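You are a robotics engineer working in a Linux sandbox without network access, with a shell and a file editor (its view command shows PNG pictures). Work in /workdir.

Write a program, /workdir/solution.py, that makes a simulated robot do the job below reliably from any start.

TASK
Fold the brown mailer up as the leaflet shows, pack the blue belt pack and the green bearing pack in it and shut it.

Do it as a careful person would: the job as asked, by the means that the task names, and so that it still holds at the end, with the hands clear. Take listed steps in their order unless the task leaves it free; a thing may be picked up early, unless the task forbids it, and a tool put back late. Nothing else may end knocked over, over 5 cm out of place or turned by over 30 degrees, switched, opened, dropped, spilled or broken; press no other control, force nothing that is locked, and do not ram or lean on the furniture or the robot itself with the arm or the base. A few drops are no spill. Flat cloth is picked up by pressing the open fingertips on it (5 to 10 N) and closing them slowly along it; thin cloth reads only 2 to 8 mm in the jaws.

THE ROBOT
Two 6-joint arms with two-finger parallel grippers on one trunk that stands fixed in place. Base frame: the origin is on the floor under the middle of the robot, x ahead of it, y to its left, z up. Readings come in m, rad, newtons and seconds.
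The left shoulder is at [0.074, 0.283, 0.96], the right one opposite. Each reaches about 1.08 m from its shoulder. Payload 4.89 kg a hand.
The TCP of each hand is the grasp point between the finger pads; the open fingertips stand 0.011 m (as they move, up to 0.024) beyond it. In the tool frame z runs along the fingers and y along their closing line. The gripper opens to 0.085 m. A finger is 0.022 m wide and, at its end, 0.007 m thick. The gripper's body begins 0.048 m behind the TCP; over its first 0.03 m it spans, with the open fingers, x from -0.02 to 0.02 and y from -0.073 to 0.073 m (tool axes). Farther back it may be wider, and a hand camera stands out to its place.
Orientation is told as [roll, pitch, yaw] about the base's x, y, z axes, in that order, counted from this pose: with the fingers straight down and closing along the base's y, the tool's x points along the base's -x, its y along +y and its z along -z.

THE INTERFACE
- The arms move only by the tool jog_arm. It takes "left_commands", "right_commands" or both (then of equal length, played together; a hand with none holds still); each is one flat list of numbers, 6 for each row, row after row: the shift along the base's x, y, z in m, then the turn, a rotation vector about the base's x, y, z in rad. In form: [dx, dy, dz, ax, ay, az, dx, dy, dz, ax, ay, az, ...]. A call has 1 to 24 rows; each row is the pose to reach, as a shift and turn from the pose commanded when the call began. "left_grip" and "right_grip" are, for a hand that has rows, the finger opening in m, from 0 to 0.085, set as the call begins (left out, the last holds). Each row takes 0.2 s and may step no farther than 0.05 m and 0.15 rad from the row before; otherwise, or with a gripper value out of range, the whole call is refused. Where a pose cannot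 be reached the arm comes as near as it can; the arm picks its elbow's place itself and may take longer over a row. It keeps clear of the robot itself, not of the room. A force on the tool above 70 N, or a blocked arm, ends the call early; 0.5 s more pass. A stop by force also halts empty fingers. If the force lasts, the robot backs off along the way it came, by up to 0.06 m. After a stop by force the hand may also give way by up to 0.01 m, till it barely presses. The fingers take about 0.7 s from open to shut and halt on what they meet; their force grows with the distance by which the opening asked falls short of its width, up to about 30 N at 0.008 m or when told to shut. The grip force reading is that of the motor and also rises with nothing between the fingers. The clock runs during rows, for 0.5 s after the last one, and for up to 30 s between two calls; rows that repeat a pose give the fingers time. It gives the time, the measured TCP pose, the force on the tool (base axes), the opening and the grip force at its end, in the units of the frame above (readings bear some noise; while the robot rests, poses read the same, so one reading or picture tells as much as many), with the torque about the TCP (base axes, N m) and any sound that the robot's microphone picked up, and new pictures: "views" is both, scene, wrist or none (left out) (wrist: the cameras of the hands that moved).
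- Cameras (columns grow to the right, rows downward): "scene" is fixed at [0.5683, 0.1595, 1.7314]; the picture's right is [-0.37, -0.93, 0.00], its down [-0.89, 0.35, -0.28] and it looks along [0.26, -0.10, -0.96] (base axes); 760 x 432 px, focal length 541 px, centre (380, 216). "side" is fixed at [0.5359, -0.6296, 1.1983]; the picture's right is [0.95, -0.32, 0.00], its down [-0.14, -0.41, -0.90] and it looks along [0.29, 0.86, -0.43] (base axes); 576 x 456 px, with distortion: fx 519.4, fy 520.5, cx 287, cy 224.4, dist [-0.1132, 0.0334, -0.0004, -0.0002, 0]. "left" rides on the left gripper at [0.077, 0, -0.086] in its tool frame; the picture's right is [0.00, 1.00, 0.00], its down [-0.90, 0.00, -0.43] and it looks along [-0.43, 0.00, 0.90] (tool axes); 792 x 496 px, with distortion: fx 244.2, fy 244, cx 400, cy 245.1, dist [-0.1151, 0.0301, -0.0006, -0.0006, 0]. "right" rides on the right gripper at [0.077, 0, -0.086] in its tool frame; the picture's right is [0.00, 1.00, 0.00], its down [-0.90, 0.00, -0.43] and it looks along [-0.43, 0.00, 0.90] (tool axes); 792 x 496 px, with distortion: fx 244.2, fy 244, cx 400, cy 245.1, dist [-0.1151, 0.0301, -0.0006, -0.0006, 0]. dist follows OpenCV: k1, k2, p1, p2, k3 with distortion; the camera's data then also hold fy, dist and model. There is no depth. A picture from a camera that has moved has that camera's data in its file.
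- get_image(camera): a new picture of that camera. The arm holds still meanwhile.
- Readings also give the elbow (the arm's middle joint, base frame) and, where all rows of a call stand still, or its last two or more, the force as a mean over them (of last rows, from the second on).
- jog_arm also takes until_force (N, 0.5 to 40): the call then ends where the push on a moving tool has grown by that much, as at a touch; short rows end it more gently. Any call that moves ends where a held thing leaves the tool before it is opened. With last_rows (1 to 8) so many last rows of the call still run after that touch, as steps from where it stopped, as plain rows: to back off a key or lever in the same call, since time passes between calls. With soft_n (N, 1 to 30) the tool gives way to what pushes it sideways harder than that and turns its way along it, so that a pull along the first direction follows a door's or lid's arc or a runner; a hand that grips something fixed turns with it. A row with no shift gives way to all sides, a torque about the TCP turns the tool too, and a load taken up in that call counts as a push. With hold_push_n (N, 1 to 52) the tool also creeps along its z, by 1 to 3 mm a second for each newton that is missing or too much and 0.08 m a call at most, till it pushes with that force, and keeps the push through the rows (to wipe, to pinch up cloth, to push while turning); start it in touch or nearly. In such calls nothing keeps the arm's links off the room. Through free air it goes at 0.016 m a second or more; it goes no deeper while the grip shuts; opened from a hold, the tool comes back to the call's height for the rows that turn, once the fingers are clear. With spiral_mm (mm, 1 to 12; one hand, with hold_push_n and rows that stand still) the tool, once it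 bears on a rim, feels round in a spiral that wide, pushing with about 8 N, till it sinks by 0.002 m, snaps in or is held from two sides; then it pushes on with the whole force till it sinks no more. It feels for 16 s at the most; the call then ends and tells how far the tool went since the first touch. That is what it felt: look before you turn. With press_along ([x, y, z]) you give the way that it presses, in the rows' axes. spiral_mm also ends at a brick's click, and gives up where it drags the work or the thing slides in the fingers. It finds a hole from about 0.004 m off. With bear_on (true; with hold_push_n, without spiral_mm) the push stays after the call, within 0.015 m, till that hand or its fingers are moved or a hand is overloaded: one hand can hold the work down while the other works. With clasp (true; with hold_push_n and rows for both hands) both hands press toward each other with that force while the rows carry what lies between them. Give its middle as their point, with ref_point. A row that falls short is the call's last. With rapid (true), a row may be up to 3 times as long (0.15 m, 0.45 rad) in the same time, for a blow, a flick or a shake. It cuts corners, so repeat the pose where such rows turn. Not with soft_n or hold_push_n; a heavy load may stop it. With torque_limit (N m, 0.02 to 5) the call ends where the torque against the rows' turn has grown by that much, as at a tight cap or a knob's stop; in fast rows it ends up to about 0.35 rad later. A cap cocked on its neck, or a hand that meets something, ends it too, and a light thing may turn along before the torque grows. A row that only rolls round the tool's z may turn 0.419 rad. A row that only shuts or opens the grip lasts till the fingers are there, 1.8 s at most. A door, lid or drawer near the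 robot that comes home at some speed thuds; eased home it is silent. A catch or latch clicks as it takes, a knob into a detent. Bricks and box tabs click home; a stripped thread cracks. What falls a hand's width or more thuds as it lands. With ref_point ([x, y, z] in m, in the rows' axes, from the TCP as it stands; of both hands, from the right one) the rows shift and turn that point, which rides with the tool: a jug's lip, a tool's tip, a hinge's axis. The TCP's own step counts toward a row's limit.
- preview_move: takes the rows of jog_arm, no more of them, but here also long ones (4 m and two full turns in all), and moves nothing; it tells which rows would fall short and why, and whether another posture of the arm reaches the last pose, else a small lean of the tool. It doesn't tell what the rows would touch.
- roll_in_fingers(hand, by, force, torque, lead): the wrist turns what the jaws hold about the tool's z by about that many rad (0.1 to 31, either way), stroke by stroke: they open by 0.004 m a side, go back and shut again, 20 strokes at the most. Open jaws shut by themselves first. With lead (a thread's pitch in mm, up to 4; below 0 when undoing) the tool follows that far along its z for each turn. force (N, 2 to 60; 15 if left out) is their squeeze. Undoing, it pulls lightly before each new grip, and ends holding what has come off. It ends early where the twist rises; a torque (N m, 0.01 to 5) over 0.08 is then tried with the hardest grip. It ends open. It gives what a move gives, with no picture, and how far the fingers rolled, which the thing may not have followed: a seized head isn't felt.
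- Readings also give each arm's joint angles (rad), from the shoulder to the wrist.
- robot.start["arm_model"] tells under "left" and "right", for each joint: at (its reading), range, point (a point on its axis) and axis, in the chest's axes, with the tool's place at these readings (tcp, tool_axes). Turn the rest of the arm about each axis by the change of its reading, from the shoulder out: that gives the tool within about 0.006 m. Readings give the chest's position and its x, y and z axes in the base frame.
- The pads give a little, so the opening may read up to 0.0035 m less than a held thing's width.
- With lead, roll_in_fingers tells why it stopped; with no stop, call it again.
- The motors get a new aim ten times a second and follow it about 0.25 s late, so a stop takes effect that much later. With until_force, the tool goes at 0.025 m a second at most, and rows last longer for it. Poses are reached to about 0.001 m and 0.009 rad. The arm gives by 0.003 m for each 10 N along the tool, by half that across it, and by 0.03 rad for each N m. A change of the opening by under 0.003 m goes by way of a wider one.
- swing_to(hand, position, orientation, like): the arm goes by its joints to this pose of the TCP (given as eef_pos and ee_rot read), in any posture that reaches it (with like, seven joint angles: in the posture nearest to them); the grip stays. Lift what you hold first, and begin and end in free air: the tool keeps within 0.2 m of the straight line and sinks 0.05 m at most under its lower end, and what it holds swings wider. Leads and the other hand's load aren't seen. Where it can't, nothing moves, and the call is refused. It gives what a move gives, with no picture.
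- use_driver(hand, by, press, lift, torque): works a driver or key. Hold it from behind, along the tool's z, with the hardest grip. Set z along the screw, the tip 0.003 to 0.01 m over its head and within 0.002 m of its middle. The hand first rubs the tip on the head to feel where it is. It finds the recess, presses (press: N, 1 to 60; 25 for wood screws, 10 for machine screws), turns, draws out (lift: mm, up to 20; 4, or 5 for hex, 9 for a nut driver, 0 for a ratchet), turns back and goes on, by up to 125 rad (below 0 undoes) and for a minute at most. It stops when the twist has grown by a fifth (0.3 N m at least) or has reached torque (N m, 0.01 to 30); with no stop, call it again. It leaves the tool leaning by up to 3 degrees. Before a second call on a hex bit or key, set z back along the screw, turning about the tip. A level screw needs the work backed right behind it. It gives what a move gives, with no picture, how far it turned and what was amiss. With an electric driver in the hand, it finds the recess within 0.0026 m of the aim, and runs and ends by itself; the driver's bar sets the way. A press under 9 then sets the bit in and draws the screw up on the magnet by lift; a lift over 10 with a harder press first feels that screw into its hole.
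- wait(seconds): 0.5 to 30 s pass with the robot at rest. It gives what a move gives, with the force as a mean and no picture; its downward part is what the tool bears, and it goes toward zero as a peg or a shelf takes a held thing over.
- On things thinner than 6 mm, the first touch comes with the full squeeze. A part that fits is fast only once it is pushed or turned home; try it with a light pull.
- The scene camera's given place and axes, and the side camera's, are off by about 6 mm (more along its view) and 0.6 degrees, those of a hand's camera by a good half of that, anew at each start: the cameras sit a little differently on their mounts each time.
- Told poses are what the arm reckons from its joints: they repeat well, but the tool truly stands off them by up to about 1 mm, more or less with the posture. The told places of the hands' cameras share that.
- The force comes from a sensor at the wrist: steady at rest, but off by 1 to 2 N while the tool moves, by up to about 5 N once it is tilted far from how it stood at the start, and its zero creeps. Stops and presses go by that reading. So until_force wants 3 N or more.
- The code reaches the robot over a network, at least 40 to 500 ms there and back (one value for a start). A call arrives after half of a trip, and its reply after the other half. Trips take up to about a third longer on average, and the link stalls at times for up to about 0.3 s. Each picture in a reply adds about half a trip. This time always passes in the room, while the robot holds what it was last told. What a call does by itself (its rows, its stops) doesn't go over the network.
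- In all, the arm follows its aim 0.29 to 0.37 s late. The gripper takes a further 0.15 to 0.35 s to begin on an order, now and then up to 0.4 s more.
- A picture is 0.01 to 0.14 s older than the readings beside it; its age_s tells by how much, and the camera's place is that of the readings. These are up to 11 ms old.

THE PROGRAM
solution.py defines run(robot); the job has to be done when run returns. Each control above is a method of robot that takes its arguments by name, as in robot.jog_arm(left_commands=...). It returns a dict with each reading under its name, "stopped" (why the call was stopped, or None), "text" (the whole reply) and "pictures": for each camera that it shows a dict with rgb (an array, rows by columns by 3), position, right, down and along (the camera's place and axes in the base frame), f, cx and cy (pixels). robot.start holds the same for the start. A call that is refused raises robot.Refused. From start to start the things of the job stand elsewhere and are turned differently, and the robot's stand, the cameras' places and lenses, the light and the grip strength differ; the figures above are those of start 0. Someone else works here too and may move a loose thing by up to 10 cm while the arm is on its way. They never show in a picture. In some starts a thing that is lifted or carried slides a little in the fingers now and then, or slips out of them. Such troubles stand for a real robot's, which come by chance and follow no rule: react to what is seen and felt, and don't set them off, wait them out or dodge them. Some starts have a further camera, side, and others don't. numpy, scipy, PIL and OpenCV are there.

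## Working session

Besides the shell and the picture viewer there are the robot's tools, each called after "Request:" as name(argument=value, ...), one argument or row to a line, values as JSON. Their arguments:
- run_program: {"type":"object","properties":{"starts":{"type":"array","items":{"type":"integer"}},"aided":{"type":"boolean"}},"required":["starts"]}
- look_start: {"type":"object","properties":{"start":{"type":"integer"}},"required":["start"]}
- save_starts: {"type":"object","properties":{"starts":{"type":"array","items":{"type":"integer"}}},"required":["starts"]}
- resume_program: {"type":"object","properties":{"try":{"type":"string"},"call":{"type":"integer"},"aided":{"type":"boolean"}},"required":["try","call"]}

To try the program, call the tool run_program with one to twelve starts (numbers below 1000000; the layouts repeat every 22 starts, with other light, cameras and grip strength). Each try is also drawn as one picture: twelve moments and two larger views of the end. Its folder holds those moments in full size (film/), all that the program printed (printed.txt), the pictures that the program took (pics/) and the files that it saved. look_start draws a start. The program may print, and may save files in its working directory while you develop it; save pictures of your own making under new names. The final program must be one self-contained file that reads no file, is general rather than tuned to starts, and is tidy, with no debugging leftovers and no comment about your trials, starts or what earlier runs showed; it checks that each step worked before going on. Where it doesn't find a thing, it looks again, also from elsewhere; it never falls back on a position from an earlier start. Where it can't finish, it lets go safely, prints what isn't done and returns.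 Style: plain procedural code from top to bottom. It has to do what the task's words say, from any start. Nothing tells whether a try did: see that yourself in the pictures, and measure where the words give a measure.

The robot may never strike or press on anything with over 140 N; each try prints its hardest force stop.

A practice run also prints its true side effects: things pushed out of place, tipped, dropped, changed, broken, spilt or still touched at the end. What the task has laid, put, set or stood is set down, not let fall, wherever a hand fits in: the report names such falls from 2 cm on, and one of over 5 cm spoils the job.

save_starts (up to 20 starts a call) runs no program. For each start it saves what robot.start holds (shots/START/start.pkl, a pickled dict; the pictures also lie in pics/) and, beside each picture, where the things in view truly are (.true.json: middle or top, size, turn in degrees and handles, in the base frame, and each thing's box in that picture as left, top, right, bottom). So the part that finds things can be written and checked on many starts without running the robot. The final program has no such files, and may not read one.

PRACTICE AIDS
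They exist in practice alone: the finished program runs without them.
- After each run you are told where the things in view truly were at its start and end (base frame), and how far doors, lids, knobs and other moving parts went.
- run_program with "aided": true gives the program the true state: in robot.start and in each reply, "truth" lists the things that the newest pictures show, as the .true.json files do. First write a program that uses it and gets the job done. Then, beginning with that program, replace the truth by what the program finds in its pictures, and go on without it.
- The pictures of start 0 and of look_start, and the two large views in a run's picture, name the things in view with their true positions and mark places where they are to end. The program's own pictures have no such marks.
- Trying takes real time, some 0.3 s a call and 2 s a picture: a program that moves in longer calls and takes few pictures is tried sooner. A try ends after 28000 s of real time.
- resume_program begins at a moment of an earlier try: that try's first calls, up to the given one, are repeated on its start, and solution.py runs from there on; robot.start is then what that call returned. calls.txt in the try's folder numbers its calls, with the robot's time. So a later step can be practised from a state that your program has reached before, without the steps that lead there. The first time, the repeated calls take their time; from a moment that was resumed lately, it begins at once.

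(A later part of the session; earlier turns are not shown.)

Request:
run_program(
  starts=[0,3,8,11],
  aided=true,
)

```text
start 0: the program ran to its end; ended at 520 s after 283 calls; force stops 0; side effects: none; picture: runs/041_start0/film.png
truly, at the start (base frame, m): brown mailer middle [0.774, 0.085, 0.741], turned -61.0 degrees; blue belt pack middle [0.754, 0.39, 0.748], turned -80.0 degrees; brown mailer inside top [0.778, 0.087, 0.743], turned -61.0 degrees; green bearing pack middle [0.78, -0.173, 0.748], turned -176.0 degrees; brown mailer left inner wall middle [0.685, 0.249, 0.741], turned to 0.0 degrees (shut 90.0, open 0.0); brown mailer left wall top middle [0.7, 0.221, 0.741], turned to 0.0 degrees (shut 90.0, open 0.0); brown mailer left outer wall middle [0.715, 0.193, 0.741], turned to -0.0 degrees (shut 90.0, open 0.0); brown mailer left back ear middle [0.793, 0.227, 0.741], turned to 0.0 degrees (shut 90.0, open 0.0); brown mailer left front ear middle [0.645, 0.146, 0.741], turned to -0.0 degrees (shut 90.0, open 0.0); brown mailer left lid wing middle [0.874, 0.258, 0.741], turned to 0.0 degrees (shut 90.0, open 0.0); brown mailer front wall middle [0.7, 0.044, 0.741], turned to 0.0 degrees (shut 90.0, open 0.0); brown mailer right front ear middle [0.756, -0.056, 0.741], turned to -0.0 degrees (shut 90.0, open 0.0); brown mailer back wall middle [0.849, 0.127, 0.741], turned to -0.0 degrees (shut 90.0, open 0.0); brown mailer lid middle [0.923, 0.167, 0.741], turned to -0.0 degrees (shut 90.0, open 0.0); brown mailer right outer wall middle [0.833, -0.022, 0.741], turned to -0.0 degrees (shut 90.0, open 0.0); brown mailer right wall top middle [0.849, -0.05, 0.741], turned to 0.0 degrees (shut 90.0, open 0.0)
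truly, at the end (base frame, m): brown mailer middle [0.666, 0.134, 0.741], turned -84.0 degrees; blue belt pack middle [0.696, 0.137, 0.751], turned -84.0 degrees; brown mailer inside top [0.67, 0.134, 0.743], turned -84.0 degrees; green bearing pack middle [0.645, 0.13, 0.751], turned 97.0 degrees; brown mailer left wall top middle [0.656, 0.224, 0.799], turned to 92.0 degrees (shut 90.0, open 0.0); brown mailer right lid wing middle [0.675, 0.036, 0.812], turned to -39.4 degrees (shut 90.0, open 0.0); brown mailer left outer wall middle [0.656, 0.227, 0.771], turned to 89.5 degrees (shut 90.0, open 0.0); brown mailer left lid wing middle [0.657, 0.214, 0.778], turned to 92.7 degrees (shut 90.0, open 0.0); brown mailer left inner wall middle [0.656, 0.22, 0.771], turned to 87.2 degrees (shut 90.0, open 0.0); brown mailer left back ear middle [0.687, 0.227, 0.769], turned to 89.5 degrees (shut 90.0, open 0.0); brown mailer right wall top middle [0.675, 0.044, 0.799], turned to 92.9 degrees (shut 90.0, open 0.0); brown mailer left front ear middle [0.624, 0.22, 0.77], turned to 89.5 degrees (shut 90.0, open 0.0); brown mailer right outer wall middle [0.676, 0.041, 0.771], turned to 89.5 degrees (shut 90.0, open 0.0); brown mailer right inner wall middle [0.675, 0.048, 0.771], turned to 86.4 degrees (shut 90.0, open 0.0); brown mailer right front ear middle [0.643, 0.041, 0.77], turned to 89.5 degrees (shut 90.0, open 0.0); brown mailer right back ear middle [0.706, 0.048, 0.769], turned to 89.5 degrees (shut 90.0, open 0.0)
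truly, parts that move: brown mailer left inner wall turns from 90 (shut) to 0 (open) degrees: 0 at the start, 0 to 109.5 on the way, 87.2 at the end; brown mailer left wall top turns from 90 (shut) to 0 (open) degrees: 0 at the start, 0 to 98.3 on the way, 92 at the end; brown mailer left outer wall turns from 90 (shut) to 0 (open) degrees: -0 at the start, -0 to 90.4 on the way, 89.5 at the end; brown mailer left back ear turns from 90 (shut) to 0 (open) degrees: 0 at the start, -15.4 to 153.7 on the way, 89.5 at the end; brown mailer left front ear turns from 90 (shut) to 0 (open) degrees: -0 at the start, -15.2 to 161 on the way, 89.5 at the end; brown mailer left lid wing turns from 90 (shut) to 0 (open) degrees: 0 at the start, 0 to 172 on the way, 92.7 at the end; brown mailer front wall turns from 90 (shut) to 0 (open) degrees: 0 at the start, -0.7 to 141.4 on the way, 88 at the end; brown mailer right front ear turns from 90 (shut) to 0 (open) degrees: -0 at the start, -15.2 to 157.7 on the way, 89.5 at the end
The mailer is folded, packed and shut.

start 3: the program ran to its end; ended at 504 s after 287 calls; force stops 0; side effects: none; picture: runs/041_start3/film.png
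truly, at the start (base frame, m): brown mailer middle [0.745, 0.05, 0.741], turned -90.0 degrees; blue belt pack middle [0.836, 0.354, 0.748], turned -87.0 degrees; brown mailer inside top [0.749, 0.05, 0.743], turned -90.0 degrees; green bearing pack middle [0.858, -0.163, 0.748], turned -85.0 degrees; green cloth middle [0.738, -0.399, 0.755], its own corners [[0.784, -0.355, 0.741], [0.672, -0.386, 0.741], [0.655, -0.457, 0.741], [0.863, -0.426, 0.741]], 30% lying open; brown mailer left inner wall middle [0.745, 0.236, 0.741], turned to 0.0 degrees (shut 90.0, open 0.0); brown mailer right inner wall middle [0.746, -0.137, 0.741], turned to 0.0 degrees (shut 90.0, open 0.0); brown mailer left wall top middle [0.745, 0.205, 0.741], turned to 0.0 degrees (shut 90.0, open 0.0); brown mailer right wall top middle [0.746, -0.105, 0.741], turned to 0.0 degrees (shut 90.0, open 0.0); purple dusting nozzle middle [0.902, -0.305, 0.779], turned -90.0 degrees; brown mailer left outer wall middle [0.745, 0.172, 0.741], turned to -0.0 degrees (shut 90.0, open 0.0); brown mailer right front ear middle [0.661, -0.065, 0.741], turned to -0.0 degrees (shut 90.0, open 0.0); brown mailer left front ear middle [0.661, 0.164, 0.741], turned to -0.0 degrees (shut 90.0, open 0.0); brown mailer right outer wall middle [0.746, -0.073, 0.741], turned to -0.0 degrees (shut 90.0, open 0.0); white narrow nozzle middle [0.902, -0.395, 0.782], turned -90.0 degrees; brown mailer left back ear middle [0.829, 0.165, 0.741], turned to 0.0 degrees (shut 90.0, open 0.0)
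truly, at the end (base frame, m): brown mailer middle [0.673, 0.107, 0.741], turned -84.0 degrees; blue belt pack middle [0.702, 0.11, 0.751], turned -84.0 degrees; brown mailer inside top [0.677, 0.107, 0.743], turned -84.0 degrees; green bearing pack middle [0.654, 0.105, 0.751], turned -85.0 degrees; brown mailer left wall top middle [0.664, 0.196, 0.799], turned to 91.4 degrees (shut 90.0, open 0.0); brown mailer right wall top middle [0.682, 0.017, 0.799], turned to 93.1 degrees (shut 90.0, open 0.0); brown mailer left outer wall middle [0.664, 0.2, 0.771], turned to 89.5 degrees (shut 90.0, open 0.0); brown mailer right outer wall middle [0.682, 0.014, 0.771], turned to 89.5 degrees (shut 90.0, open 0.0); brown mailer left lid wing middle [0.665, 0.188, 0.776], turned to 91.5 degrees (shut 90.0, open 0.0); brown mailer left back ear middle [0.695, 0.199, 0.769], turned to 89.5 degrees (shut 90.0, open 0.0); brown mailer left inner wall middle [0.664, 0.193, 0.771], turned to 87.9 degrees (shut 90.0, open 0.0); brown mailer right front ear middle [0.648, 0.014, 0.771], turned to 89.5 degrees (shut 90.0, open 0.0); brown mailer right lid wing middle [0.681, 0.026, 0.776], turned to 91.1 degrees (shut 90.0, open 0.0); brown mailer right inner wall middle [0.681, 0.021, 0.771], turned to 86.2 degrees (shut 90.0, open 0.0); brown mailer left front ear middle [0.63, 0.193, 0.771], turned to 89.5 degrees (shut 90.0, open 0.0); brown mailer right back ear middle [0.713, 0.02, 0.769], turned to 89.5 degrees (shut 90.0, open 0.0)
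truly, parts that move: brown mailer left inner wall turns from 90 (shut) to 0 (open) degrees: 0 at the start, 0 to 110.9 on the way, 87.9 at the end; brown mailer right inner wall turns from 90 (shut) to 0 (open) degrees: 0 at the start, 0 to 107.5 on the way, 86.2 at the end; brown mailer left wall top turns from 90 (shut) to 0 (open) degrees: 0 at the start, 0 to 93.9 on the way, 91.4 at the end; brown mailer right wall top turns from 90 (shut) to 0 (open) degrees: 0 at the start, 0 to 99.3 on the way, 93.1 at the end; brown mailer left outer wall turns from 90 (shut) to 0 (open) degrees: -0 at the start, -0 to 90.3 on the way, 89.5 at the end; brown mailer right front ear turns from 90 (shut) to 0 (open) degrees: -0 at the start, -12.4 to 159.4 on the way, 89.5 at the end; brown mailer left front ear turns from 90 (shut) to 0 (open) degrees: -0 at the start, -12.4 to 160.8 on the way, 89.5 at the end; brown mailer right outer wall turns from 90 (shut) to 0 (open) degrees: -0 at the start, -1.1 to 90.4 on the way, 89.5 at the end
The mailer is folded, packed and shut.

start 8: the program ran to its end; ended at 227 s after 107 calls; force stops 1, the hardest at 74 N; side effects: none; picture: runs/041_start8/film.png
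truly, at the start (base frame, m): brown mailer middle [0.727, 0.124, 0.741], turned -66.0 degrees; blue belt pack middle [0.843, 0.401, 0.748], turned 65.0 degrees; brown mailer inside top [0.731, 0.125, 0.743], turned -66.0 degrees; green bearing pack middle [0.976, 0.019, 0.748], turned -65.0 degrees; brown mailer right front ear middle [0.696, -0.015, 0.741], turned to -0.0 degrees (shut 90.0, open 0.0); brown mailer left inner wall middle [0.652, 0.295, 0.741], turned to 0.0 degrees (shut 90.0, open 0.0); brown mailer front wall middle [0.649, 0.09, 0.741], turned to 0.0 degrees (shut 90.0, open 0.0); brown mailer left wall top middle [0.665, 0.266, 0.741], turned to 0.0 degrees (shut 90.0, open 0.0); brown mailer left front ear middle [0.604, 0.195, 0.741], turned to -0.0 degrees (shut 90.0, open 0.0); brown mailer left outer wall middle [0.678, 0.236, 0.741], turned to -0.0 degrees (shut 90.0, open 0.0); brown mailer right wall top middle [0.789, -0.018, 0.741], turned to 0.0 degrees (shut 90.0, open 0.0); brown mailer right outer wall middle [0.776, 0.011, 0.741], turned to -0.0 degrees (shut 90.0, open 0.0); brown mailer right inner wall middle [0.802, -0.047, 0.741], turned to 0.0 degrees (shut 90.0, open 0.0); green cloth middle [0.738, -0.349, 0.755], its own corners [[0.784, -0.305, 0.741], [0.672, -0.336, 0.741], [0.655, -0.407, 0.741], [0.863, -0.376, 0.741]], 30% lying open; brown mailer left back ear middle [0.758, 0.263, 0.741], turned to 0.0 degrees (shut 90.0, open 0.0); brown mailer right back ear middle [0.85, 0.052, 0.741], turned to 0.0 degrees (shut 90.0, open 0.0)
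truly, at the end (base frame, m): brown mailer middle [0.634, 0.127, 0.741], turned -85.0 degrees; blue belt pack middle [0.843, 0.401, 0.748], turned 65.0 degrees; brown mailer inside top [0.638, 0.128, 0.743], turned -85.0 degrees; green bearing pack middle [0.976, 0.019, 0.748], turned -65.0 degrees; brown mailer left inner wall middle [0.623, 0.237, 0.822], turned to 39.4 degrees (shut 90.0, open 0.0); brown mailer right front ear middle [0.604, 0.031, 0.774], turned to 82.4 degrees (shut 90.0, open 0.0); brown mailer left wall top middle [0.622, 0.251, 0.794], turned to 24.9 degrees (shut 90.0, open 0.0); brown mailer left front ear middle [0.587, 0.211, 0.774], turned to 95.1 degrees (shut 90.0, open 0.0); brown mailer left lid wing middle [0.717, 0.231, 0.851], turned to 52.1 degrees (shut 90.0, open 0.0); brown mailer front wall middle [0.571, 0.122, 0.77], turned to 77.4 degrees (shut 90.0, open 0.0); brown mailer left outer wall middle [0.623, 0.236, 0.766], turned to 58.0 degrees (shut 90.0, open 0.0); brown mailer right back ear middle [0.689, 0.038, 0.777], turned to 79.5 degrees (shut 90.0, open 0.0); brown mailer left back ear middle [0.671, 0.225, 0.777], turned to 81.7 degrees (shut 90.0, open 0.0); brown mailer right lid wing middle [0.743, 0.036, 0.847], turned to 22.5 degrees (shut 90.0, open 0.0); brown mailer right outer wall middle [0.645, 0.006, 0.742], turned to 0.3 degrees (shut 90.0, open 0.0); brown mailer right wall top middle [0.648, -0.027, 0.742], turned to 0.0 degrees (shut 90.0, open 0.0)
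truly, parts that move: brown mailer right front ear turns from 90 (shut) to 0 (open) degrees: -0 at the start, -18.4 to 158.8 on the way, 82.4 at the end; brown mailer left inner wall turns from 90 (shut) to 0 (open) degrees: 0 at the start, 0 to 77.2 on the way, 39.4 at the end; brown mailer front wall turns from 90 (shut) to 0 (open) degrees: 0 at the start, -0.9 to 141.7 on the way, 77.4 at the end; brown mailer left wall top turns from 90 (shut) to 0 (open) degrees: 0 at the start, 0 to 50.6 on the way, 24.9 at the end; brown mailer left front ear turns from 90 (shut) to 0 (open) degrees: -0 at the start, -18.4 to 161.9 on the way, 95.1 at the end; brown mailer left outer wall turns from 90 (shut) to 0 (open) degrees: -0 at the start, -0 to 101 on the way, 58 at the end; brown mailer right wall top turns from 90 (shut) to 0 (open) degrees: 0 at the start, 0 to 0.1 on the way, 0 at the end; brown mailer right outer wall turns from 90 (shut) to 0 (open) degrees: -0 at the start, -0 to 0.4 on the way, 0.3 at the end
Not done, the mailer is not packed and shut: a hand ran into something.

start 11: the program ran to its end; ended at 626 s after 292 calls; force stops 0; side effects: none; picture: runs/041_start11/film.png
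truly, at the start (base frame, m): brown mailer middle [0.759, 0.139, 0.741], turned -90.0 degrees; blue belt pack middle [0.844, 0.421, 0.748], turned -76.0 degrees; brown mailer inside top [0.763, 0.139, 0.743], turned -90.0 degrees; green bearing pack middle [0.917, -0.093, 0.748], turned -117.0 degrees; brown mailer right front ear middle [0.675, 0.024, 0.741], turned to -0.0 degrees (shut 90.0, open 0.0); brown mailer right inner wall middle [0.759, -0.048, 0.741], turned to 0.0 degrees (shut 90.0, open 0.0); brown mailer right wall top middle [0.759, -0.016, 0.741], turned to 0.0 degrees (shut 90.0, open 0.0); brown mailer left front ear middle [0.675, 0.254, 0.741], turned to -0.0 degrees (shut 90.0, open 0.0); brown mailer right outer wall middle [0.759, 0.016, 0.741], turned to -0.0 degrees (shut 90.0, open 0.0); green cloth middle [0.738, -0.349, 0.755], its own corners [[0.784, -0.305, 0.741], [0.672, -0.336, 0.741], [0.655, -0.407, 0.741], [0.863, -0.376, 0.741]], 30% lying open; brown mailer front wall middle [0.674, 0.139, 0.741], turned to 0.0 degrees (shut 90.0, open 0.0); brown mailer left inner wall middle [0.759, 0.326, 0.741], turned to 0.0 degrees (shut 90.0, open 0.0); brown mailer left wall top middle [0.759, 0.294, 0.741], turned to 0.0 degrees (shut 90.0, open 0.0); brown mailer left outer wall middle [0.759, 0.261, 0.741], turned to -0.0 degrees (shut 90.0, open 0.0); brown mailer right back ear middle [0.843, 0.024, 0.741], turned to 0.0 degrees (shut 90.0, open 0.0); purple dusting nozzle middle [0.902, -0.255, 0.779], turned -90.0 degrees
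truly, at the end (base frame, m): brown mailer middle [0.676, 0.17, 0.741], turned -86.0 degrees; blue belt pack middle [0.708, 0.174, 0.751], turned -86.0 degrees; brown mailer inside top [0.68, 0.17, 0.743], turned -86.0 degrees; green bearing pack middle [0.648, 0.168, 0.751], turned -85.0 degrees; brown mailer right wall top middle [0.682, 0.08, 0.799], turned to 92.5 degrees (shut 90.0, open 0.0); brown mailer left wall top middle [0.67, 0.26, 0.799], turned to 92.0 degrees (shut 90.0, open 0.0); brown mailer right outer wall middle [0.683, 0.076, 0.771], turned to 89.5 degrees (shut 90.0, open 0.0); brown mailer left outer wall middle [0.669, 0.263, 0.771], turned to 89.5 degrees (shut 90.0, open 0.0); brown mailer right inner wall middle [0.682, 0.084, 0.771], turned to 86.8 degrees (shut 90.0, open 0.0); brown mailer right lid wing middle [0.682, 0.09, 0.776], turned to 94.7 degrees (shut 90.0, open 0.0); brown mailer right front ear middle [0.65, 0.078, 0.77], turned to 89.5 degrees (shut 90.0, open 0.0); brown mailer left back ear middle [0.7, 0.262, 0.769], turned to 89.5 degrees (shut 90.0, open 0.0); brown mailer left inner wall middle [0.67, 0.256, 0.771], turned to 87.3 degrees (shut 90.0, open 0.0); brown mailer left lid wing middle [0.67, 0.249, 0.776], turned to 96.4 degrees (shut 90.0, open 0.0); brown mailer right back ear middle [0.713, 0.082, 0.769], turned to 89.5 degrees (shut 90.0, open 0.0); brown mailer left front ear middle [0.637, 0.257, 0.77], turned to 89.5 degrees (shut 90.0, open 0.0)
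truly, parts that move: brown mailer right front ear turns from 90 (shut) to 0 (open) degrees: -0 at the start, -23.6 to 157.2 on the way, 89.5 at the end; brown mailer right inner wall turns from 90 (shut) to 0 (open) degrees: 0 at the start, 0 to 108.5 on the way, 86.8 at the end; brown mailer right wall top turns from 90 (shut) to 0 (open) degrees: 0 at the start, 0 to 98.7 on the way, 92.5 at the end; brown mailer left front ear turns from 90 (shut) to 0 (open) degrees: -0 at the start, -23.6 to 158.2 on the way, 89.5 at the end; brown mailer right outer wall turns from 90 (shut) to 0 (open) degrees: -0 at the start, -0 to 90.4 on the way, 89.5 at the end; brown mailer front wall turns from 90 (shut) to 0 (open) degrees: 0 at the start, -0.9 to 143.6 on the way, 87.7 at the end; brown mailer left inner wall turns from 90 (shut) to 0 (open) degrees: 0 at the start, 0 to 108.3 on the way, 87.3 at the end; brown mailer left wall top turns from 90 (shut) to 0 (open) degrees: 0 at the start, 0 to 94.3 on the way, 92 at the end
The mailer is folded, packed and shut.
```

```bash
cd /workdir; ./lg 041_start3 . 400 'LOOK|==|PACK|GRIP|GIVE|END' | cut -c1-200
```

```text
/workdir/runs/041_start3
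== survey call 0 
   PACK blue 5 0.38 (-302 89) 3 true (-304 92 7) 3
   PACK green 5 0.45 (212 110) 6 true (214 113 7) 5
== feel_table call 7 edge 135.4 0.3
   LOOK #10 hover_over_corners ok=1 a=0.90 (744 50 -89.9) off(0.8 1.1 -0.1 t0) back=-0
== bring_to_edge call 13 edge 134.7 0.3
   LOOK #19 drag_blank ok=1 a=0.89 (638 99 -89.9) off(0.9 0.7 -0.1 t0) back=0
== fold_walls call 19 edge 29.0 0.3
   LOOK #33 fold_walls ok=1 a=0.86 (635 100 -89.8) off(1.8 0.9 0.1 t0) front=-1 lbe=-4(0) lw=18
   LOOK #41 fold_walls ok=1 a=0.55 (637 98 -90.0) off(0.2 0.4 1.0 t0) front=77 back=72 lfe=-7(-0) lbe=-4(0) lw=18 rfe=-7(-0)
== fold_all_ears call 41 edge 27.9 0.2
   LOOK #45 fold_ears ok=1 a=0.68 (637 99 -90.1) off(0.8 0.6 0.8 t0) front=70(82) back=72 lfe=-7(-0) lbe=-4(0) lw=18
   LOOK #49 fold_ears ok=1 a=0.72 (640 100 -88.1) off(1.0 0.8 0.3 t0) front=70 back=68 lfe=-7(-0) lbe=-4(0) lw=18 rbe=79(83) rw=44(47)
   LOOK #53 fold_all_ears ok=1 a=0.78 (640 100 -87.8) off(1.1 0.4 0.3 t0) lfe=-7(-0) lbe=-4(-0) lw=18 rbe=79 rw=44
   LOOK #60 fold_ears ok=1 a=0.84 (640 101 -87.5) off(1.6 1.1 -0.2 t0) front=66 back=68 lbe=-4(-0) rbe=79 rw=44
   LOOK #64 fold_ears ok=1 a=0.89 (640 99 -87.4) off(-0.2 1.3 -0.3 t0) front=66 back=68 lw=48 rbe=79 rw=44
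== prepare_sides call 64 edge 30.3 2.8
   LOOK #68 prepare_sides ok=1 a=0.79 (641 100 -87.4) off(0.5 0.0 -0.3 t0) front=66 back=67 rbe=79 rw=44
   LOOK #79 prepare_sides ok=1 a=0.87 (640 100 -87.2) off(0.6 1.6 -0.0 t0) lo=36 lw=48 rbe=79 rw=44
   LOOK #90 prepare_sides ok=1 a=0.89 (644 99 -87.5) off(0.1 1.0 0.3 t0) front=90 back=92 lid=-57 lw=48 rfe=90(85) rbe=90(81) rw=44
== roll_left call 90 edge 34.1 2.7
   LOOK #121 roll_left ok=1 a=0.77 (647 100 -88.0) off(0.7 1.1 -0.1 t1) front=88 back=90 lid=-56 lw=48 rw=44(47)
== roll_right call 121 edge 37.2 2.1
   LOOK #125 roll_right ok=1 a=0.78 (648 99 -88.0) off(0.9 0.9 -0.1 t1) front=88 back=88 lid=-56 lw=48 ro=37
   LOOK #161 roll_right ok=1 a=0.80 (674 105 -87.4) off(0.5 -0.0 -0.1 t0) lw=48 rw=44(49)
== pack_both call 161 edge 64.5 2.8
   PACK blue 2 0.26 (-198 172) 0 true (-242 173 8) 0
   GRIP ['left', -180, 0, 0, 0, 45, 0, True]
   PACK blue 1 0.24 (-242 172) 0 true (-242 173 8) 0
   PACK blue 2 0.31 (-242 172) 0 true (-242 173 8) 0
   GRIP ['left', -180, 0, 0, 0, 45, 0, True]
   PACK blue 1 0.28 (-242 172) 0 true (-242 173 8) 0
   LOOK #180 stow ok=1 a=0.80 (673 105 -87.4) off(0.6 0.8 -0.1 t0) lw=48 rw=44(51)
   PACK blue 2 0.39 (-1 -0) 0 true (1 1 11) -1
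   LOOK #188 stow ok=1 a=0.82 (673 105 -87.4) off(0.6 0.5 -0.1 t0) lw=48 rw=44(52)
   PACK blue 2 0.38 (-0 29) 0 true (-0 30 11) 0
   PACK green 2 0.24 (234 169) 0 true (276 172 8) 2
   GRIP ['right', -90, 0, 0, 0, 75, 0, True]
   PACK green 1 0.45 (274 171) 3 true (276 172 8) 2
   PACK green 2 0.42 (274 171) 3 true (276 172 8) 2
   GRIP ['right', -90, 0, 0, 0, 75, 0, True]
   PACK green 1 0.43 (276 171) 3 true (276 172 8) 2
   LOOK #209 stow ok=1 a=0.85 (673 104 -87.3) off(0.5 0.8 -0.2 t0) lw=48 rw=44(54)
   PACK green 2 0.47 (-0 -17) 0 true (-0 -17 11) -1
== crease_lid call 211 edge 63.7 2.9
   LOOK #266 crease_lid ok=1 a=0.93 (676 106 -86.9) off(0.2 0.7 0.3 t0)
== shut call 266 edge 66.5 3.3
   LOOK #287 shut ok=1 a=0.95 (672 107 -84.3) off(0.0 0.7 -0.2 t0)
END cpu 22
The mailer is folded, packed and shut.
```

View /workdir/runs/041_start3/film.png

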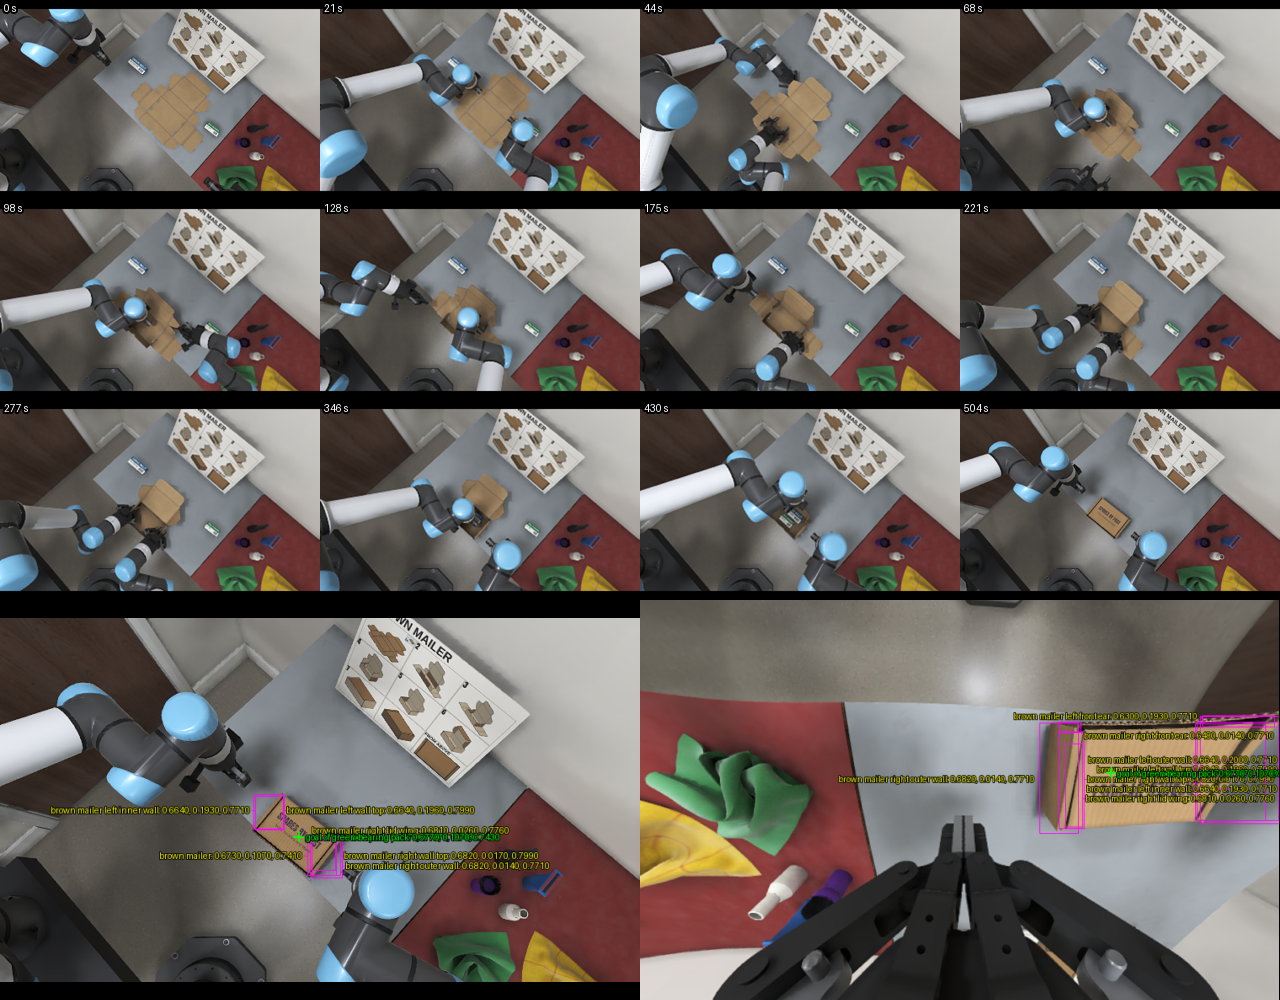

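```bash
cd /workdir && ./lg 041_start0 '== crease_lid' 400 | cut -c1-200; ./lg 041_start0 . 400 'LOOK|==|PACK|GRIP' | head -32 | cut -c1-200
```

```text
/workdir/runs/041_start0
== crease_lid call 207 edge 62.6 3.9
#208 398s hold_box R(97.8 -29.8 66.6) F(0 1 -1) w0.0 right joints allow a turn about the tool's z of: [4.189, -1.745]
#209 399s bear/hold_box R(97.8 -29.6 57.5) F(0 1 -1) w0.0 right joints allow a turn about the tool's z of: [4.189, -1.745] | TOUCH
#210 401s pres/hold_box R(96.9 -29.6 57.2) F(2 -5 18) w0.0 right joints allow a turn about the tool's z of: [4.189, -1.745]
#211 406s take_lid L(0.5 185.0 120.5) F(1 -1 0) w59.5 left joints allow a turn about the tool's z of: [1.745, -4.363]  >#212 off(-1.6 -0.2 -0.1 t0) front=88 back=85 lid=-56 lt=93 lw=48 rt=93 ri=86 rw=
#213 409s take_lid L(0.7 27.7 176.6) F(1 -0 -0) w60.2 left joints allow a turn about the tool's z of: [1.745, -4.189]  >#214 off(-1.6 -0.2 -0.1 t0) front=88 back=91 lt=93 lw=48 rt=93 ri=86 rw=9
#215 411s take_lid L(0.7 55.9 158.6) F(1 -1 1) w24.0 left joints allow a turn about the tool's z of: [1.745, -4.189]  >#216 off(-1.6 -0.2 -0.1 t0) front=88 back=91 lid=-6 lt=93 lw=48 rt=93 ri=86 rw=9
#217 413s take_lid L(0.4 55.8 156.9) F(1 -0 -1) w2.9 left joints allow a turn about the tool's z of: [1.745, -4.189]  >#218 off(-1.6 -0.2 -0.1 t0) front=88 back=91 lt=93 lw=48 rt=93 ri=86 rw=9
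#219 415s ease/crease_wings R(97.9 -29.9 63.0) F(0 1 -2) w0.0 right joints allow a turn about the tool's z of: [4.189, -1.745]
#220 419s crease_wings R(150.3 -39.8 135.5) F(-1 -2 0) w0.0 right joints allow a turn about the tool's z of: [2.793, -3.142]  >#221 off(-1.4 0.2 0.3 t0) back=91 lt=93 lw=48 rt=93 ri=86 rw=9
#222 420s crease_wings R(145.2 38.0 123.4) F(-1 -3 1) w0.0 right joints allow a turn about the tool's z of: [2.793, -3.142]  >#223 off(-1.4 0.2 0.3 t0) back=91 lt=93 lw=48 rt=93 ri=86 rw=9
#224 425s crease_wings R(49.8 36.0 123.5) F(-1 -2 1) w0.0 right joints allow a turn about the tool's z of: [2.793, -3.316]  >#225 off(-1.6 0.2 0.1 t0) front=88 back=91 lt=93 lw=48 rt=93 ri=86 rw=9
#226 426s crease_wings R(48.0 49.1 123.6) F(-1 -2 1) w0.0 right joints allow a turn about the tool's z of: [2.793, -3.316]  >#227 off(-1.6 0.2 0.1 t0) front=88 back=91 lt=93 lw=48 rt=93 ri=86 rw=9
#228 429s crease_wings R(56.1 -22.9 123.9) F(-1 -2 1) w0.0 right joints allow a turn about the tool's z of: [2.618, -3.316]  >#229 off(-1.6 0.2 0.1 t0) front=88 back=91 lt=93 lw=48 rt=93 ri=86 rw=9
#230 432s crease_wings R(-144.7 38.5 123.9) F(-1 -2 1) w0.0 right joints allow a turn about the tool's z of: [2.618, -3.316]  >#231 off(-1.3 0.3 0.1 t0) back=91 lt=93 li=87 lw=48 rt=93 rw=9
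#232 436s crease_wings R(-49.7 35.6 123.5) F(-2 -3 1) w0.0 right joints allow a turn about the tool's z of: [2.618, -3.316]  >#233 off(-1.3 0.1 0.5 t0) front=88 back=91 lt=93 li=87 lw=159 rt=93 rw=9
#234 438s crease_wings R(-48.3 47.5 124.4) F(-0 -7 1) w0.0 right joints allow a turn about the tool's z of: [2.618, -3.316]  >#235 off(-2.0 3.5 -0.5 t0) front=88 back=91 lt=93 li=87 lw=172 rt=93 rw=9
#236 440s crease_wings R(-55.9 -22.7 123.6) F(-1 -1 1) w0.0 right joints allow a turn about the tool's z of: [2.618, -3.316]  >#237 off(-1.5 0.9 -0.1 t0) front=88 back=91 lt=93 li=87 lw=93 rt=93 rw=9
#238 444s crease_wings R(200.0 0.2 135.6) F(-0 -0 0) w0.0 right joints allow a turn about the tool's z of: [2.793, -3.316]  >#239 off(-1.4 0.7 0.0 t0) back=91 lt=93 lw=93 rt=93 ri=86 rw=9
#240 449s hold_box R(98.7 -30.3 66.2) F(-0 0 -2) w0.0 right joints allow a turn about the tool's z of: [4.189, -1.745]
#241 450s bear/hold_box R(98.7 -30.0 57.5) F(0 0 -1) w0.0 right joints allow a turn about the tool's z of: [4.189, -1.745] | TOUCH
#242 452s pres/hold_box R(97.8 -30.1 56.7) F(1 -5 18) w0.0 right joints allow a turn about the tool's z of: [4.189, -1.745]
#243 454s crease_flap L(0.4 55.8 157.0) F(1 -0 -0) w12.2 left joints allow a turn about the tool's z of: [1.745, -4.189]  >#244 off(-1.5 1.0 -0.1 t0) front=88 back=91 lid=-3 lt=93 lw=93 rt=93 ri=86 rw
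#245 456s crease_flap L(0.0 56.4 172.7) F(1 -1 0) w12.2 left joints allow a turn about the tool's z of: [1.745, -4.189]  >#246 off(-1.5 1.2 0.1 t0) front=88 back=91 lid=-3 lt=93 lw=93 rt=93 ri=86 rw=9
#247 459s crease_flap L(0.5 56.9 172.4) F(0 -0 -0) w2.9 left joints allow a turn about the tool's z of: [1.745, -4.189]  >#248 off(-1.5 1.2 0.1 t0) front=88 back=91 lt=93 lw=93 rt=93 ri=86 rw=9
#249 462s crease_flap L(0.3 151.4 116.7) F(1 4 6) w2.9 left joints allow a turn about the tool's z of: [1.571, -4.363]  >#250 off(-1.5 1.5 0.0 t0) front=88 back=88 lid=-58 flap=118 lw=93 rt=93 ri=86 r
#251 466s crease_flap L(0.2 22.7 165.4) F(2 1 1) w2.9 left joints allow a turn about the tool's z of: [1.571, -4.363]  >#252 off(-2.3 0.8 0.5 t0) front=88 back=89 lid=18 flap=53 lt=92 lw=93 rt=93 ri=8
#253 467s crease_flap L(-0.1 61.0 170.7) F(-0 -1 2) w2.9 left joints allow a turn about the tool's z of: [1.571, -4.363]  >#254 off(-2.3 0.8 0.5 t0) front=88 back=89 flap=67 lt=92 lw=93 rt=93 ri=86 rw
#255 470s crease_flap L(0.3 59.4 170.4) F(0 -1 0) w40.0 left joints allow a turn about the tool's z of: [1.571, -4.363]  >#256 off(-2.2 1.1 0.4 t0) front=88 back=89 flap=63 lt=92 lw=93 rt=93 ri=86 rw=
#257 475s crease_flap L(-199.2 0.4 136.1) F(1 -1 -1) w40.0 left joints allow a turn about the tool's z of: [2.967, -2.967]  >#258 off(-2.2 1.1 0.4 t0) front=88 back=89 lt=92 lw=93 rt=93 ri=86 rw=7
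#259 477s ease/free_box R(98.6 -29.7 62.7) F(0 0 -2) w0.0 right joints allow a turn about the tool's z of: [4.189, -1.745]
#260 481s free_box R(199.7 -0.2 135.7) F(-0 -1 0) w0.0 right joints allow a turn about the tool's z of: [2.793, -3.316]
   LOOK #262 crease_lid ok=1 a=0.77 (673 118 -85.8) off(-1.9 -0.2 -0.2 t0) rw=7(90)
== shut call 262 edge 63.9 4.5
#263 486s hold_box R(98.0 -15.3 66.5) F(-0 0 -2) w0.0 right joints allow a turn about the tool's z of: [4.363, -1.745]
#264 487s bear/hold_box R(98.2 -15.4 57.5) F(1 0 -0) w0.0 right joints allow a turn about the tool's z of: [4.363, -1.745] | TOUCH
#265 489s pres/hold_box R(97.3 -15.3 57.2) F(2 -4 18) w0.0 right joints allow a turn about the tool's z of: [4.363, -1.745]
#266 494s shut_lid L(-19.8 40.2 151.7) F(1 -0 -0) w84.8 left joints allow a turn about the tool's z of: [1.745, -4.189]  >#267 off(-1.9 -0.2 -0.2 t0) front=88 back=89 flap=63 lt=92 lw=93 rt=93 ri=86 r
#268 497s shut_lid L(-19.6 -51.9 110.1) F(-0 -0 1) w78.4 left joints allow a turn about the tool's z of: [1.745, -4.189]  >#269 off(-1.9 -0.2 -0.3 t0) front=88 lid=55 flap=62 lt=92 lw=93 rt=93 ri=86 r
#270 500s shut_lid L(-19.5 -51.8 107.4) F(1 1 1) w70.7 left joints allow a turn about the tool's z of: [1.745, -4.189]  >#271 off(-2.0 -0.1 0.2 t0) front=88 lid=57 flap=62 lt=92 lw=93 rt=93 ri=86 rw=-
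#272 502s shut_lid L(-19.8 -6.5 78.2) F(1 -3 2) w70.7 left joints allow a turn about the tool's z of: [1.745, -4.189]  >#273 off(-1.9 0.2 0.0 t0) front=88 back=89 lid=59 flap=114 lt=92 lw=93 rt=93 ri=
#274 507s shut_lid L(-20.0 -35.6 65.5) F(1 4 4) w71.0 left joints allow a turn about the tool's z of: [1.745, -4.189]  >#275 off(-3.7 -5.6 3.6 t0) front=88 lid=82 flap=96 lt=92 lw=93 rt=93 ri=86 rw=-6
#276 508s shut_lid L(-20.1 -33.3 56.8) F(-1 3 13) w73.0 left joints allow a turn about the tool's z of: [1.745, -4.189]  >#277 off(-3.7 -5.6 3.6 t0) front=88 lid=91 flap=88 lt=92 lw=93 rt=93 ri=86 rw=
#278 514s shut_lid L(-199.6 0.2 142.6) F(1 -1 -0) w70.1 left joints allow a turn about the tool's z of: [2.967, -2.967]  >#279 off(-3.7 -5.5 3.5 t0) front=88 back=91 lid=91 flap=88 lt=92 rt=93 ri=86 r
#280 515s ease/free_box R(97.9 -15.1 62.6) F(0 0 -2) w0.0 right joints allow a turn about the tool's z of: [4.363, -1.745]
#281 519s free_box R(200.0 0.1 135.2) F(-0 -0 0) w0.0 right joints allow a turn about the tool's z of: [2.793, -3.142]
   LOOK #283 shut ok=1 a=0.83 (665 132 -83.9) off(-1.5 0.9 0.1 t0) rw=-39(90)
END cpu 25
The mailer is folded, packed and shut.
/workdir/runs/041_start0
== survey call 0 
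   PACK blue 5 0.42 (-276 128) -20 true (-278 128 10) -19
   PACK green 5 0.47 (229 -120) 64 true (229 -118 10) 65
== feel_table call 7 edge 165.4 28.9
   LOOK #10 hover_over_corners ok=1 a=0.92 (774 85 -61.4) off(-0.3 -0.1 0.3 t0) back=-0
== bring_to_edge call 13 edge 165.5 28.9
   LOOK #19 drag_blank ok=1 a=0.90 (639 95 -90.3) off(-1.0 -0.2 -0.0 t0) back=-0
== fold_walls call 19 edge 29.9 0.0
   LOOK #33 fold_walls ok=1 a=0.90 (634 96 -90.2) off(0.1 0.4 0.3 t0) front=-1 lw=18(21)
   LOOK #41 fold_walls ok=1 a=0.52 (636 94 -90.1) off(-1.5 0.5 0.3 t0) front=78 back=70 lfe=-7(-0) lw=18(21) rfe=-7(-0)
== fold_all_ears call 41 edge 27.0 0.2
   LOOK #45 fold_ears ok=1 a=0.71 (637 95 -90.2) off(-0.9 -0.3 0.4 t0) front=70(81) back=70 lfe=-7(-0) lw=18(21)
   LOOK #49 fold_ears ok=1 a=0.57 (641 96 -87.6) off(-1.0 -0.6 0.1 t0) front=70 back=62 lfe=-7(-0) rbe=77(83) rw=9(47)
   LOOK #53 fold_all_ears ok=1 a=0.65 (640 96 -87.4) off(-0.6 -0.3 0.1 t0) lfe=-7(-0) lw=18 rbe=77 rw=9(47)
   LOOK #60 fold_ears ok=1 a=0.75 (639 97 -87.5) off(-0.3 0.7 0.2 t0) front=67 back=62 rbe=77 rw=9(47)
   LOOK #64 fold_ears ok=1 a=0.91 (641 97 -86.9) off(-0.8 -1.0 -0.2 t0) front=67 back=63 lbe=79(83) lw=48 rbe=77(79) rw=9(47)
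== prepare_sides call 64 edge 32.0 3.4
   LOOK #68 prepare_sides ok=1 a=0.64 (640 97 -87.2) off(-0.8 0.7 -0.1 t0) front=67 back=63 lbe=79(83) rbe=77(79) rw=9(47)
   LOOK #79 prepare_sides ok=1 a=0.80 (640 97 -86.7) off(-0.8 0.7 0.1 t0) lo=36 lbe=79 lw=48 rbe=76 rw=9(47)
   LOOK #90 prepare_sides ok=1 a=0.77 (645 95 -86.8) off(-1.2 0.4 0.3 t0) front=90 back=91 lid=-56 lw=48 rfe=90(82) rbe=90(79) rw=9(47)
== roll_left call 90 edge 35.8 3.5
   LOOK #122 roll_left ok=1 a=0.71 (646 94 -87.5) off(-1.2 -0.2 -0.1 t1) front=90 back=91 lid=-55 lw=48 rw=9(47)
== roll_right call 122 edge 37.5 2.8
   LOOK #126 roll_right ok=1 a=0.68 (649 93 -86.9) off(-0.6 0.1 -0.0 t2) front=89 back=87 lid=-55 lw=48 ro=37
   LOOK #161 roll_right ok=1 a=0.73 (673 118 -86.3) off(-1.2 -0.8 0.0 t0) lw=48 rw=9(47)
== pack_both call 161 edge 63.8 4.0
   PACK blue 2 0.26 (-265 96) 5 true (-266 98 8) 6
   GRIP ['left', -180, 0, 0, 0, 45, 0, True]
   PACK blue 1 0.31 (-265 98) 5 true (-266 98 8) 6
   LOOK #175 stow ok=1 a=0.73 (672 117 -86.4) off(-1.6 -0.7 0.1 t0) lw=48 rw=9(47)
   PACK blue 2 0.41 (-0 -1) -1 true (-2 0 11) 0
```

```bash
cd /workdir && ./lg 041_start8 . 400 'LOOK|==' | cut -c1-200;  ./lg 041_start8 '== prepare_sides' 400 | cut -c1-230
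```

```text
/workdir/runs/041_start8
== survey call 0 
== feel_table call 7 edge 117.9 23.9
   LOOK #10 hover_over_corners ok=1 a=0.88 (726 123 -66.5) off(0.1 1.4 0.0 t0) back=-0
== bring_to_edge call 13 edge 117.9 23.9
   LOOK #19 drag_blank ok=1 a=0.88 (637 124 -90.5) off(-0.5 1.1 0.2 t0) back=-0
== fold_walls call 19 edge 28.7 -0.1
   LOOK #33 fold_walls ok=1 a=0.90 (633 125 -90.6) off(0.7 0.8 0.1 t0) front=-1 lw=18(21)
   LOOK #41 fold_walls ok=1 a=0.47 (632 123 -90.7) off(-0.8 2.5 0.4 t0) front=78 back=70 lfe=-9(-0) lw=18(21) rfe=-9(-0)
== fold_all_ears call 41 edge 24.3 -0.3
   LOOK #45 fold_ears ok=1 a=0.75 (634 124 -90.9) off(0.3 1.3 0.8 t0) front=69(82) back=70 lfe=-9(0) lw=18(21)
   LOOK #49 fold_ears ok=1 a=0.61 (636 125 -88.6) off(0.6 1.8 0.5 t0) front=69 back=64 lfe=-9(0) lw=18 rbe=80(83) rw=23(47)
   LOOK #53 fold_all_ears ok=1 a=0.74 (636 126 -88.6) off(0.6 1.7 0.1 t0) lfe=-9(-0) lw=18 rbe=80 rw=23(29)
   LOOK #60 fold_ears ok=1 a=0.84 (637 125 -88.3) off(-0.5 0.9 0.1 t0) front=66 back=64 rbe=80 rw=22(29)
   LOOK #64 fold_ears ok=1 a=0.92 (638 124 -88.1) off(-1.1 0.4 -0.4 t0) front=66 back=62 lw=52(47) rbe=80 rw=22(29)
== prepare_sides call 64 edge 30.2 2.3
   LOOK #68 prepare_sides ok=1 a=0.63 (638 125 -88.1) off(-0.5 0.5 -0.4 t0) front=66 back=62 rbe=80 rw=22(29)
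   LOOK #79 prepare_sides ok=1 a=0.86 (636 125 -87.9) off(-0.6 2.0 0.3 t0) lo=37 lw=52 rbe=80 rw=22
   LOOK #90 prepare_sides ok=1 a=0.40 (627 123 -88.0) off(-3.1 6.3 2.0 t0) front=80(90) back=48(83) lo=37 lw=52 rbe=80 rw=22
== roll_left call 90 edge 19.4 2.4
Not done, the mailer is not packed and shut: a hand ran into something.
/workdir/runs/041_start8
== prepare_sides call 64 edge 30.2 2.3
#65 143s lift_side L(-187.3 -47.0 -25.5) F(0 -1 0) w0.0 left joints allow a turn about the tool's z of: [2.967, -2.967]
#66 146s lift_side L(-117.4 -40.3 93.0) F(-1 -1 -0) w0.0 left joints allow a turn about the tool's z of: [3.142, -2.793]
#67 150s lift_side L(-219.2 -20.2 134.5) F(0 -1 1) w0.0 left joints allow a turn about the tool's z of: [2.967, -3.142]
   LOOK #68 prepare_sides ok=1 a=0.63 (638 125 -88.1) off(-0.5 0.5 -0.4 t0) front=66 back=62 rbe=80 rw=22(29)
#69 154s right_walls L(-75.6 99.6 41.7) F(-0 0 -0) w0.0 left joints allow a turn about the tool's z of: [2.793, -3.142]
#70 155s right_walls L(-75.9 68.8 42.8) F(1 9 0) w0.0 left joints allow a turn about the tool's z of: [2.793, -3.142]
#71 157s right_walls L(-180.2 99.5 109.8) F(-0 -0 0) w0.0 left joints allow a turn about the tool's z of: [2.618, -3.316]
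#72 160s right_walls L(-75.3 -100.7 42.1) F(-1 -1 -1) w0.0 left joints allow a turn about the tool's z of: [2.618, -3.316]
#73 161s right_walls L(-75.2 -67.4 41.9) F(-0 -6 -1) w0.0 left joints allow a turn about the tool's z of: [2.793, -3.316]
#74 163s right_walls L(-179.5 -100.7 109.5) F(-0 -1 -2) w0.0 left joints allow a turn about the tool's z of: [2.269, -3.665]
#75 166s right_walls L(-199.2 -0.1 134.9) F(0 -0 1) w0.0 left joints allow a turn about the tool's z of: [2.967, -2.967]
#76 167s ease/free_base R(32.0 17.1 5.7) F(-0 -0 -0) w44.5 right joints allow a turn about the tool's z of: [2.443, -3.491]
#77 170s free_base R(200.0 -0.2 134.6) F(-1 -0 -0) w0.0 right joints allow a turn about the tool's z of: [2.618, -3.316]
   LOOK #79 prepare_sides ok=1 a=0.86 (636 125 -87.9) off(-0.6 2.0 0.3 t0) lo=37 lw=52 rbe=80 rw=22
#80 173s hold_ears R(93.3 8.6 30.6) F(1 -0 -0) w26.0 right joints allow a turn about the tool's z of: [2.443, -3.491]  >#81 off(-0.7 1.8 0.2 t0) front=78 back=70 lw=52 rbe=80 rw=22
#82 175s hold_ears R(90.9 8.9 30.5) F(1 -0 0) w2.7 right joints allow a turn about the tool's z of: [2.443, -3.491]  >#83 off(-0.9 1.3 1.4 t0) front=78 back=70 lw=52 rw=22
#84 177s hold_ears R(90.0 9.8 29.6) F(6 -5 52) w2.7 right joints allow a turn about the tool's z of: [2.443, -3.491]  >#85 off(-1.2 1.3 1.4 t0) front=79 back=70 lw=52 rw=22
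#86 180s hold_ears R(91.3 8.1 30.6) F(1 1 3) w2.7 right joints allow a turn about the tool's z of: [2.443, -3.491]  >#87 off(-1.8 -1.3 1.9 t1) front=79 back=70 lw=52 rw=22
#88 185s lean_lid_back L(-29.6 136.4 50.4) F(-0 -0 1) w0.0 left joints allow a turn about the tool's z of: [3.142, -2.793]
#89 189s lean_lid_back L(-199.4 -0.3 134.6) F(0 -0 0) w0.0 left joints allow a turn about the tool's z of: [2.967, -2.967]
   LOOK #90 prepare_sides ok=1 a=0.40 (627 123 -88.0) off(-3.1 6.3 2.0 t0) front=80(90) back=48(83) lo=37 lw=52 rbe=80 rw=22
== roll_left call 90 edge 19.4 2.4
#91 194s wrap_side L(-220.4 -4.4 36.7) F(-0 -1 -1) w59.2 left joints allow a turn about the tool's z of: [2.618, -3.491]
#92 198s wrap_side L(-81.8 -3.3 47.9) F(-5 1 6) w60.0 left joints allow a turn about the tool's z of: [2.967, -2.967]
#93 199s wrap_side L(-75.2 -2.7 49.0) F(-4 2 17) w62.0 left joints allow a turn about the tool's z of: [3.142, -2.967]
#94 200s wrap_side L(-74.6 -2.9 48.7) F(-4 2 17) w58.5 left joints allow a turn about the tool's z of: [3.142, -2.967]
#95 202s wrap_side L(-75.0 -2.4 49.3) F(2 3 29) w60.0 left joints allow a turn about the tool's z of: [3.142, -2.793]
#96 204s wrap_side L(-74.1 -2.8 49.7) F(-0 -2 36) w49.5 left joints allow a turn about the tool's z of: [3.142, -2.793]
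#97 206s wrap_side L(-69.8 -1.9 50.0) F(14 -2 56) w49.5 left joints allow a turn about the tool's z of: [3.142, -2.793]
#98 208s wrap_side L(-71.1 -2.1 50.9) F(-3 -4 11) w45.5 left joints allow a turn about the tool's z of: [3.142, -2.793] | stopped in row 3 (left hand): the held thing left the tool; the commanded pose is now the measured one
#99 210s wrap_side L(-70.3 -1.7 48.9) F(12 -7 60) w47.5 left joints allow a turn about the tool's z of: [3.142, -2.793]
#100 212s wrap_side L(-70.7 -1.2 50.2) F(-6 -6 14) w46.7 left joints allow a turn about the tool's z of: [3.142, -2.793] | stopped in row 1 (left hand): the force on the tool passed its limit at 74 N (the readings are from after t
GIVE UP GiveUp('a hand ran into something')
off(-3.1 7.7 2.3 t0) front=76 lo=100 lt=34 li=67 lfe=148 lbe=117 lw=52 rbe=80
#104 214s let_go L(-70.9 -1.2 52.2) F(-1 -0 0) w66.8 left joints allow a turn about the tool's z of: [3.142, -2.793]
#105 220s let_go L(-86.6 -34.6 167.7) F(-0 0 -1) w66.8 left joints allow a turn about the tool's z of: [3.142, -2.793]
#106 221s let_go R(88.5 16.2 33.2) F(1 -0 -1) w22.7 right joints allow a turn about the tool's z of: [2.443, -3.491]
#107 227s let_go R(88.2 -33.5 143.4) F(1 -0 -1) w22.7 right joints allow a turn about the tool's z of: [2.443, -3.491]
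END cpu 13
Not done, the mailer is not packed and shut: a hand ran into something.
```

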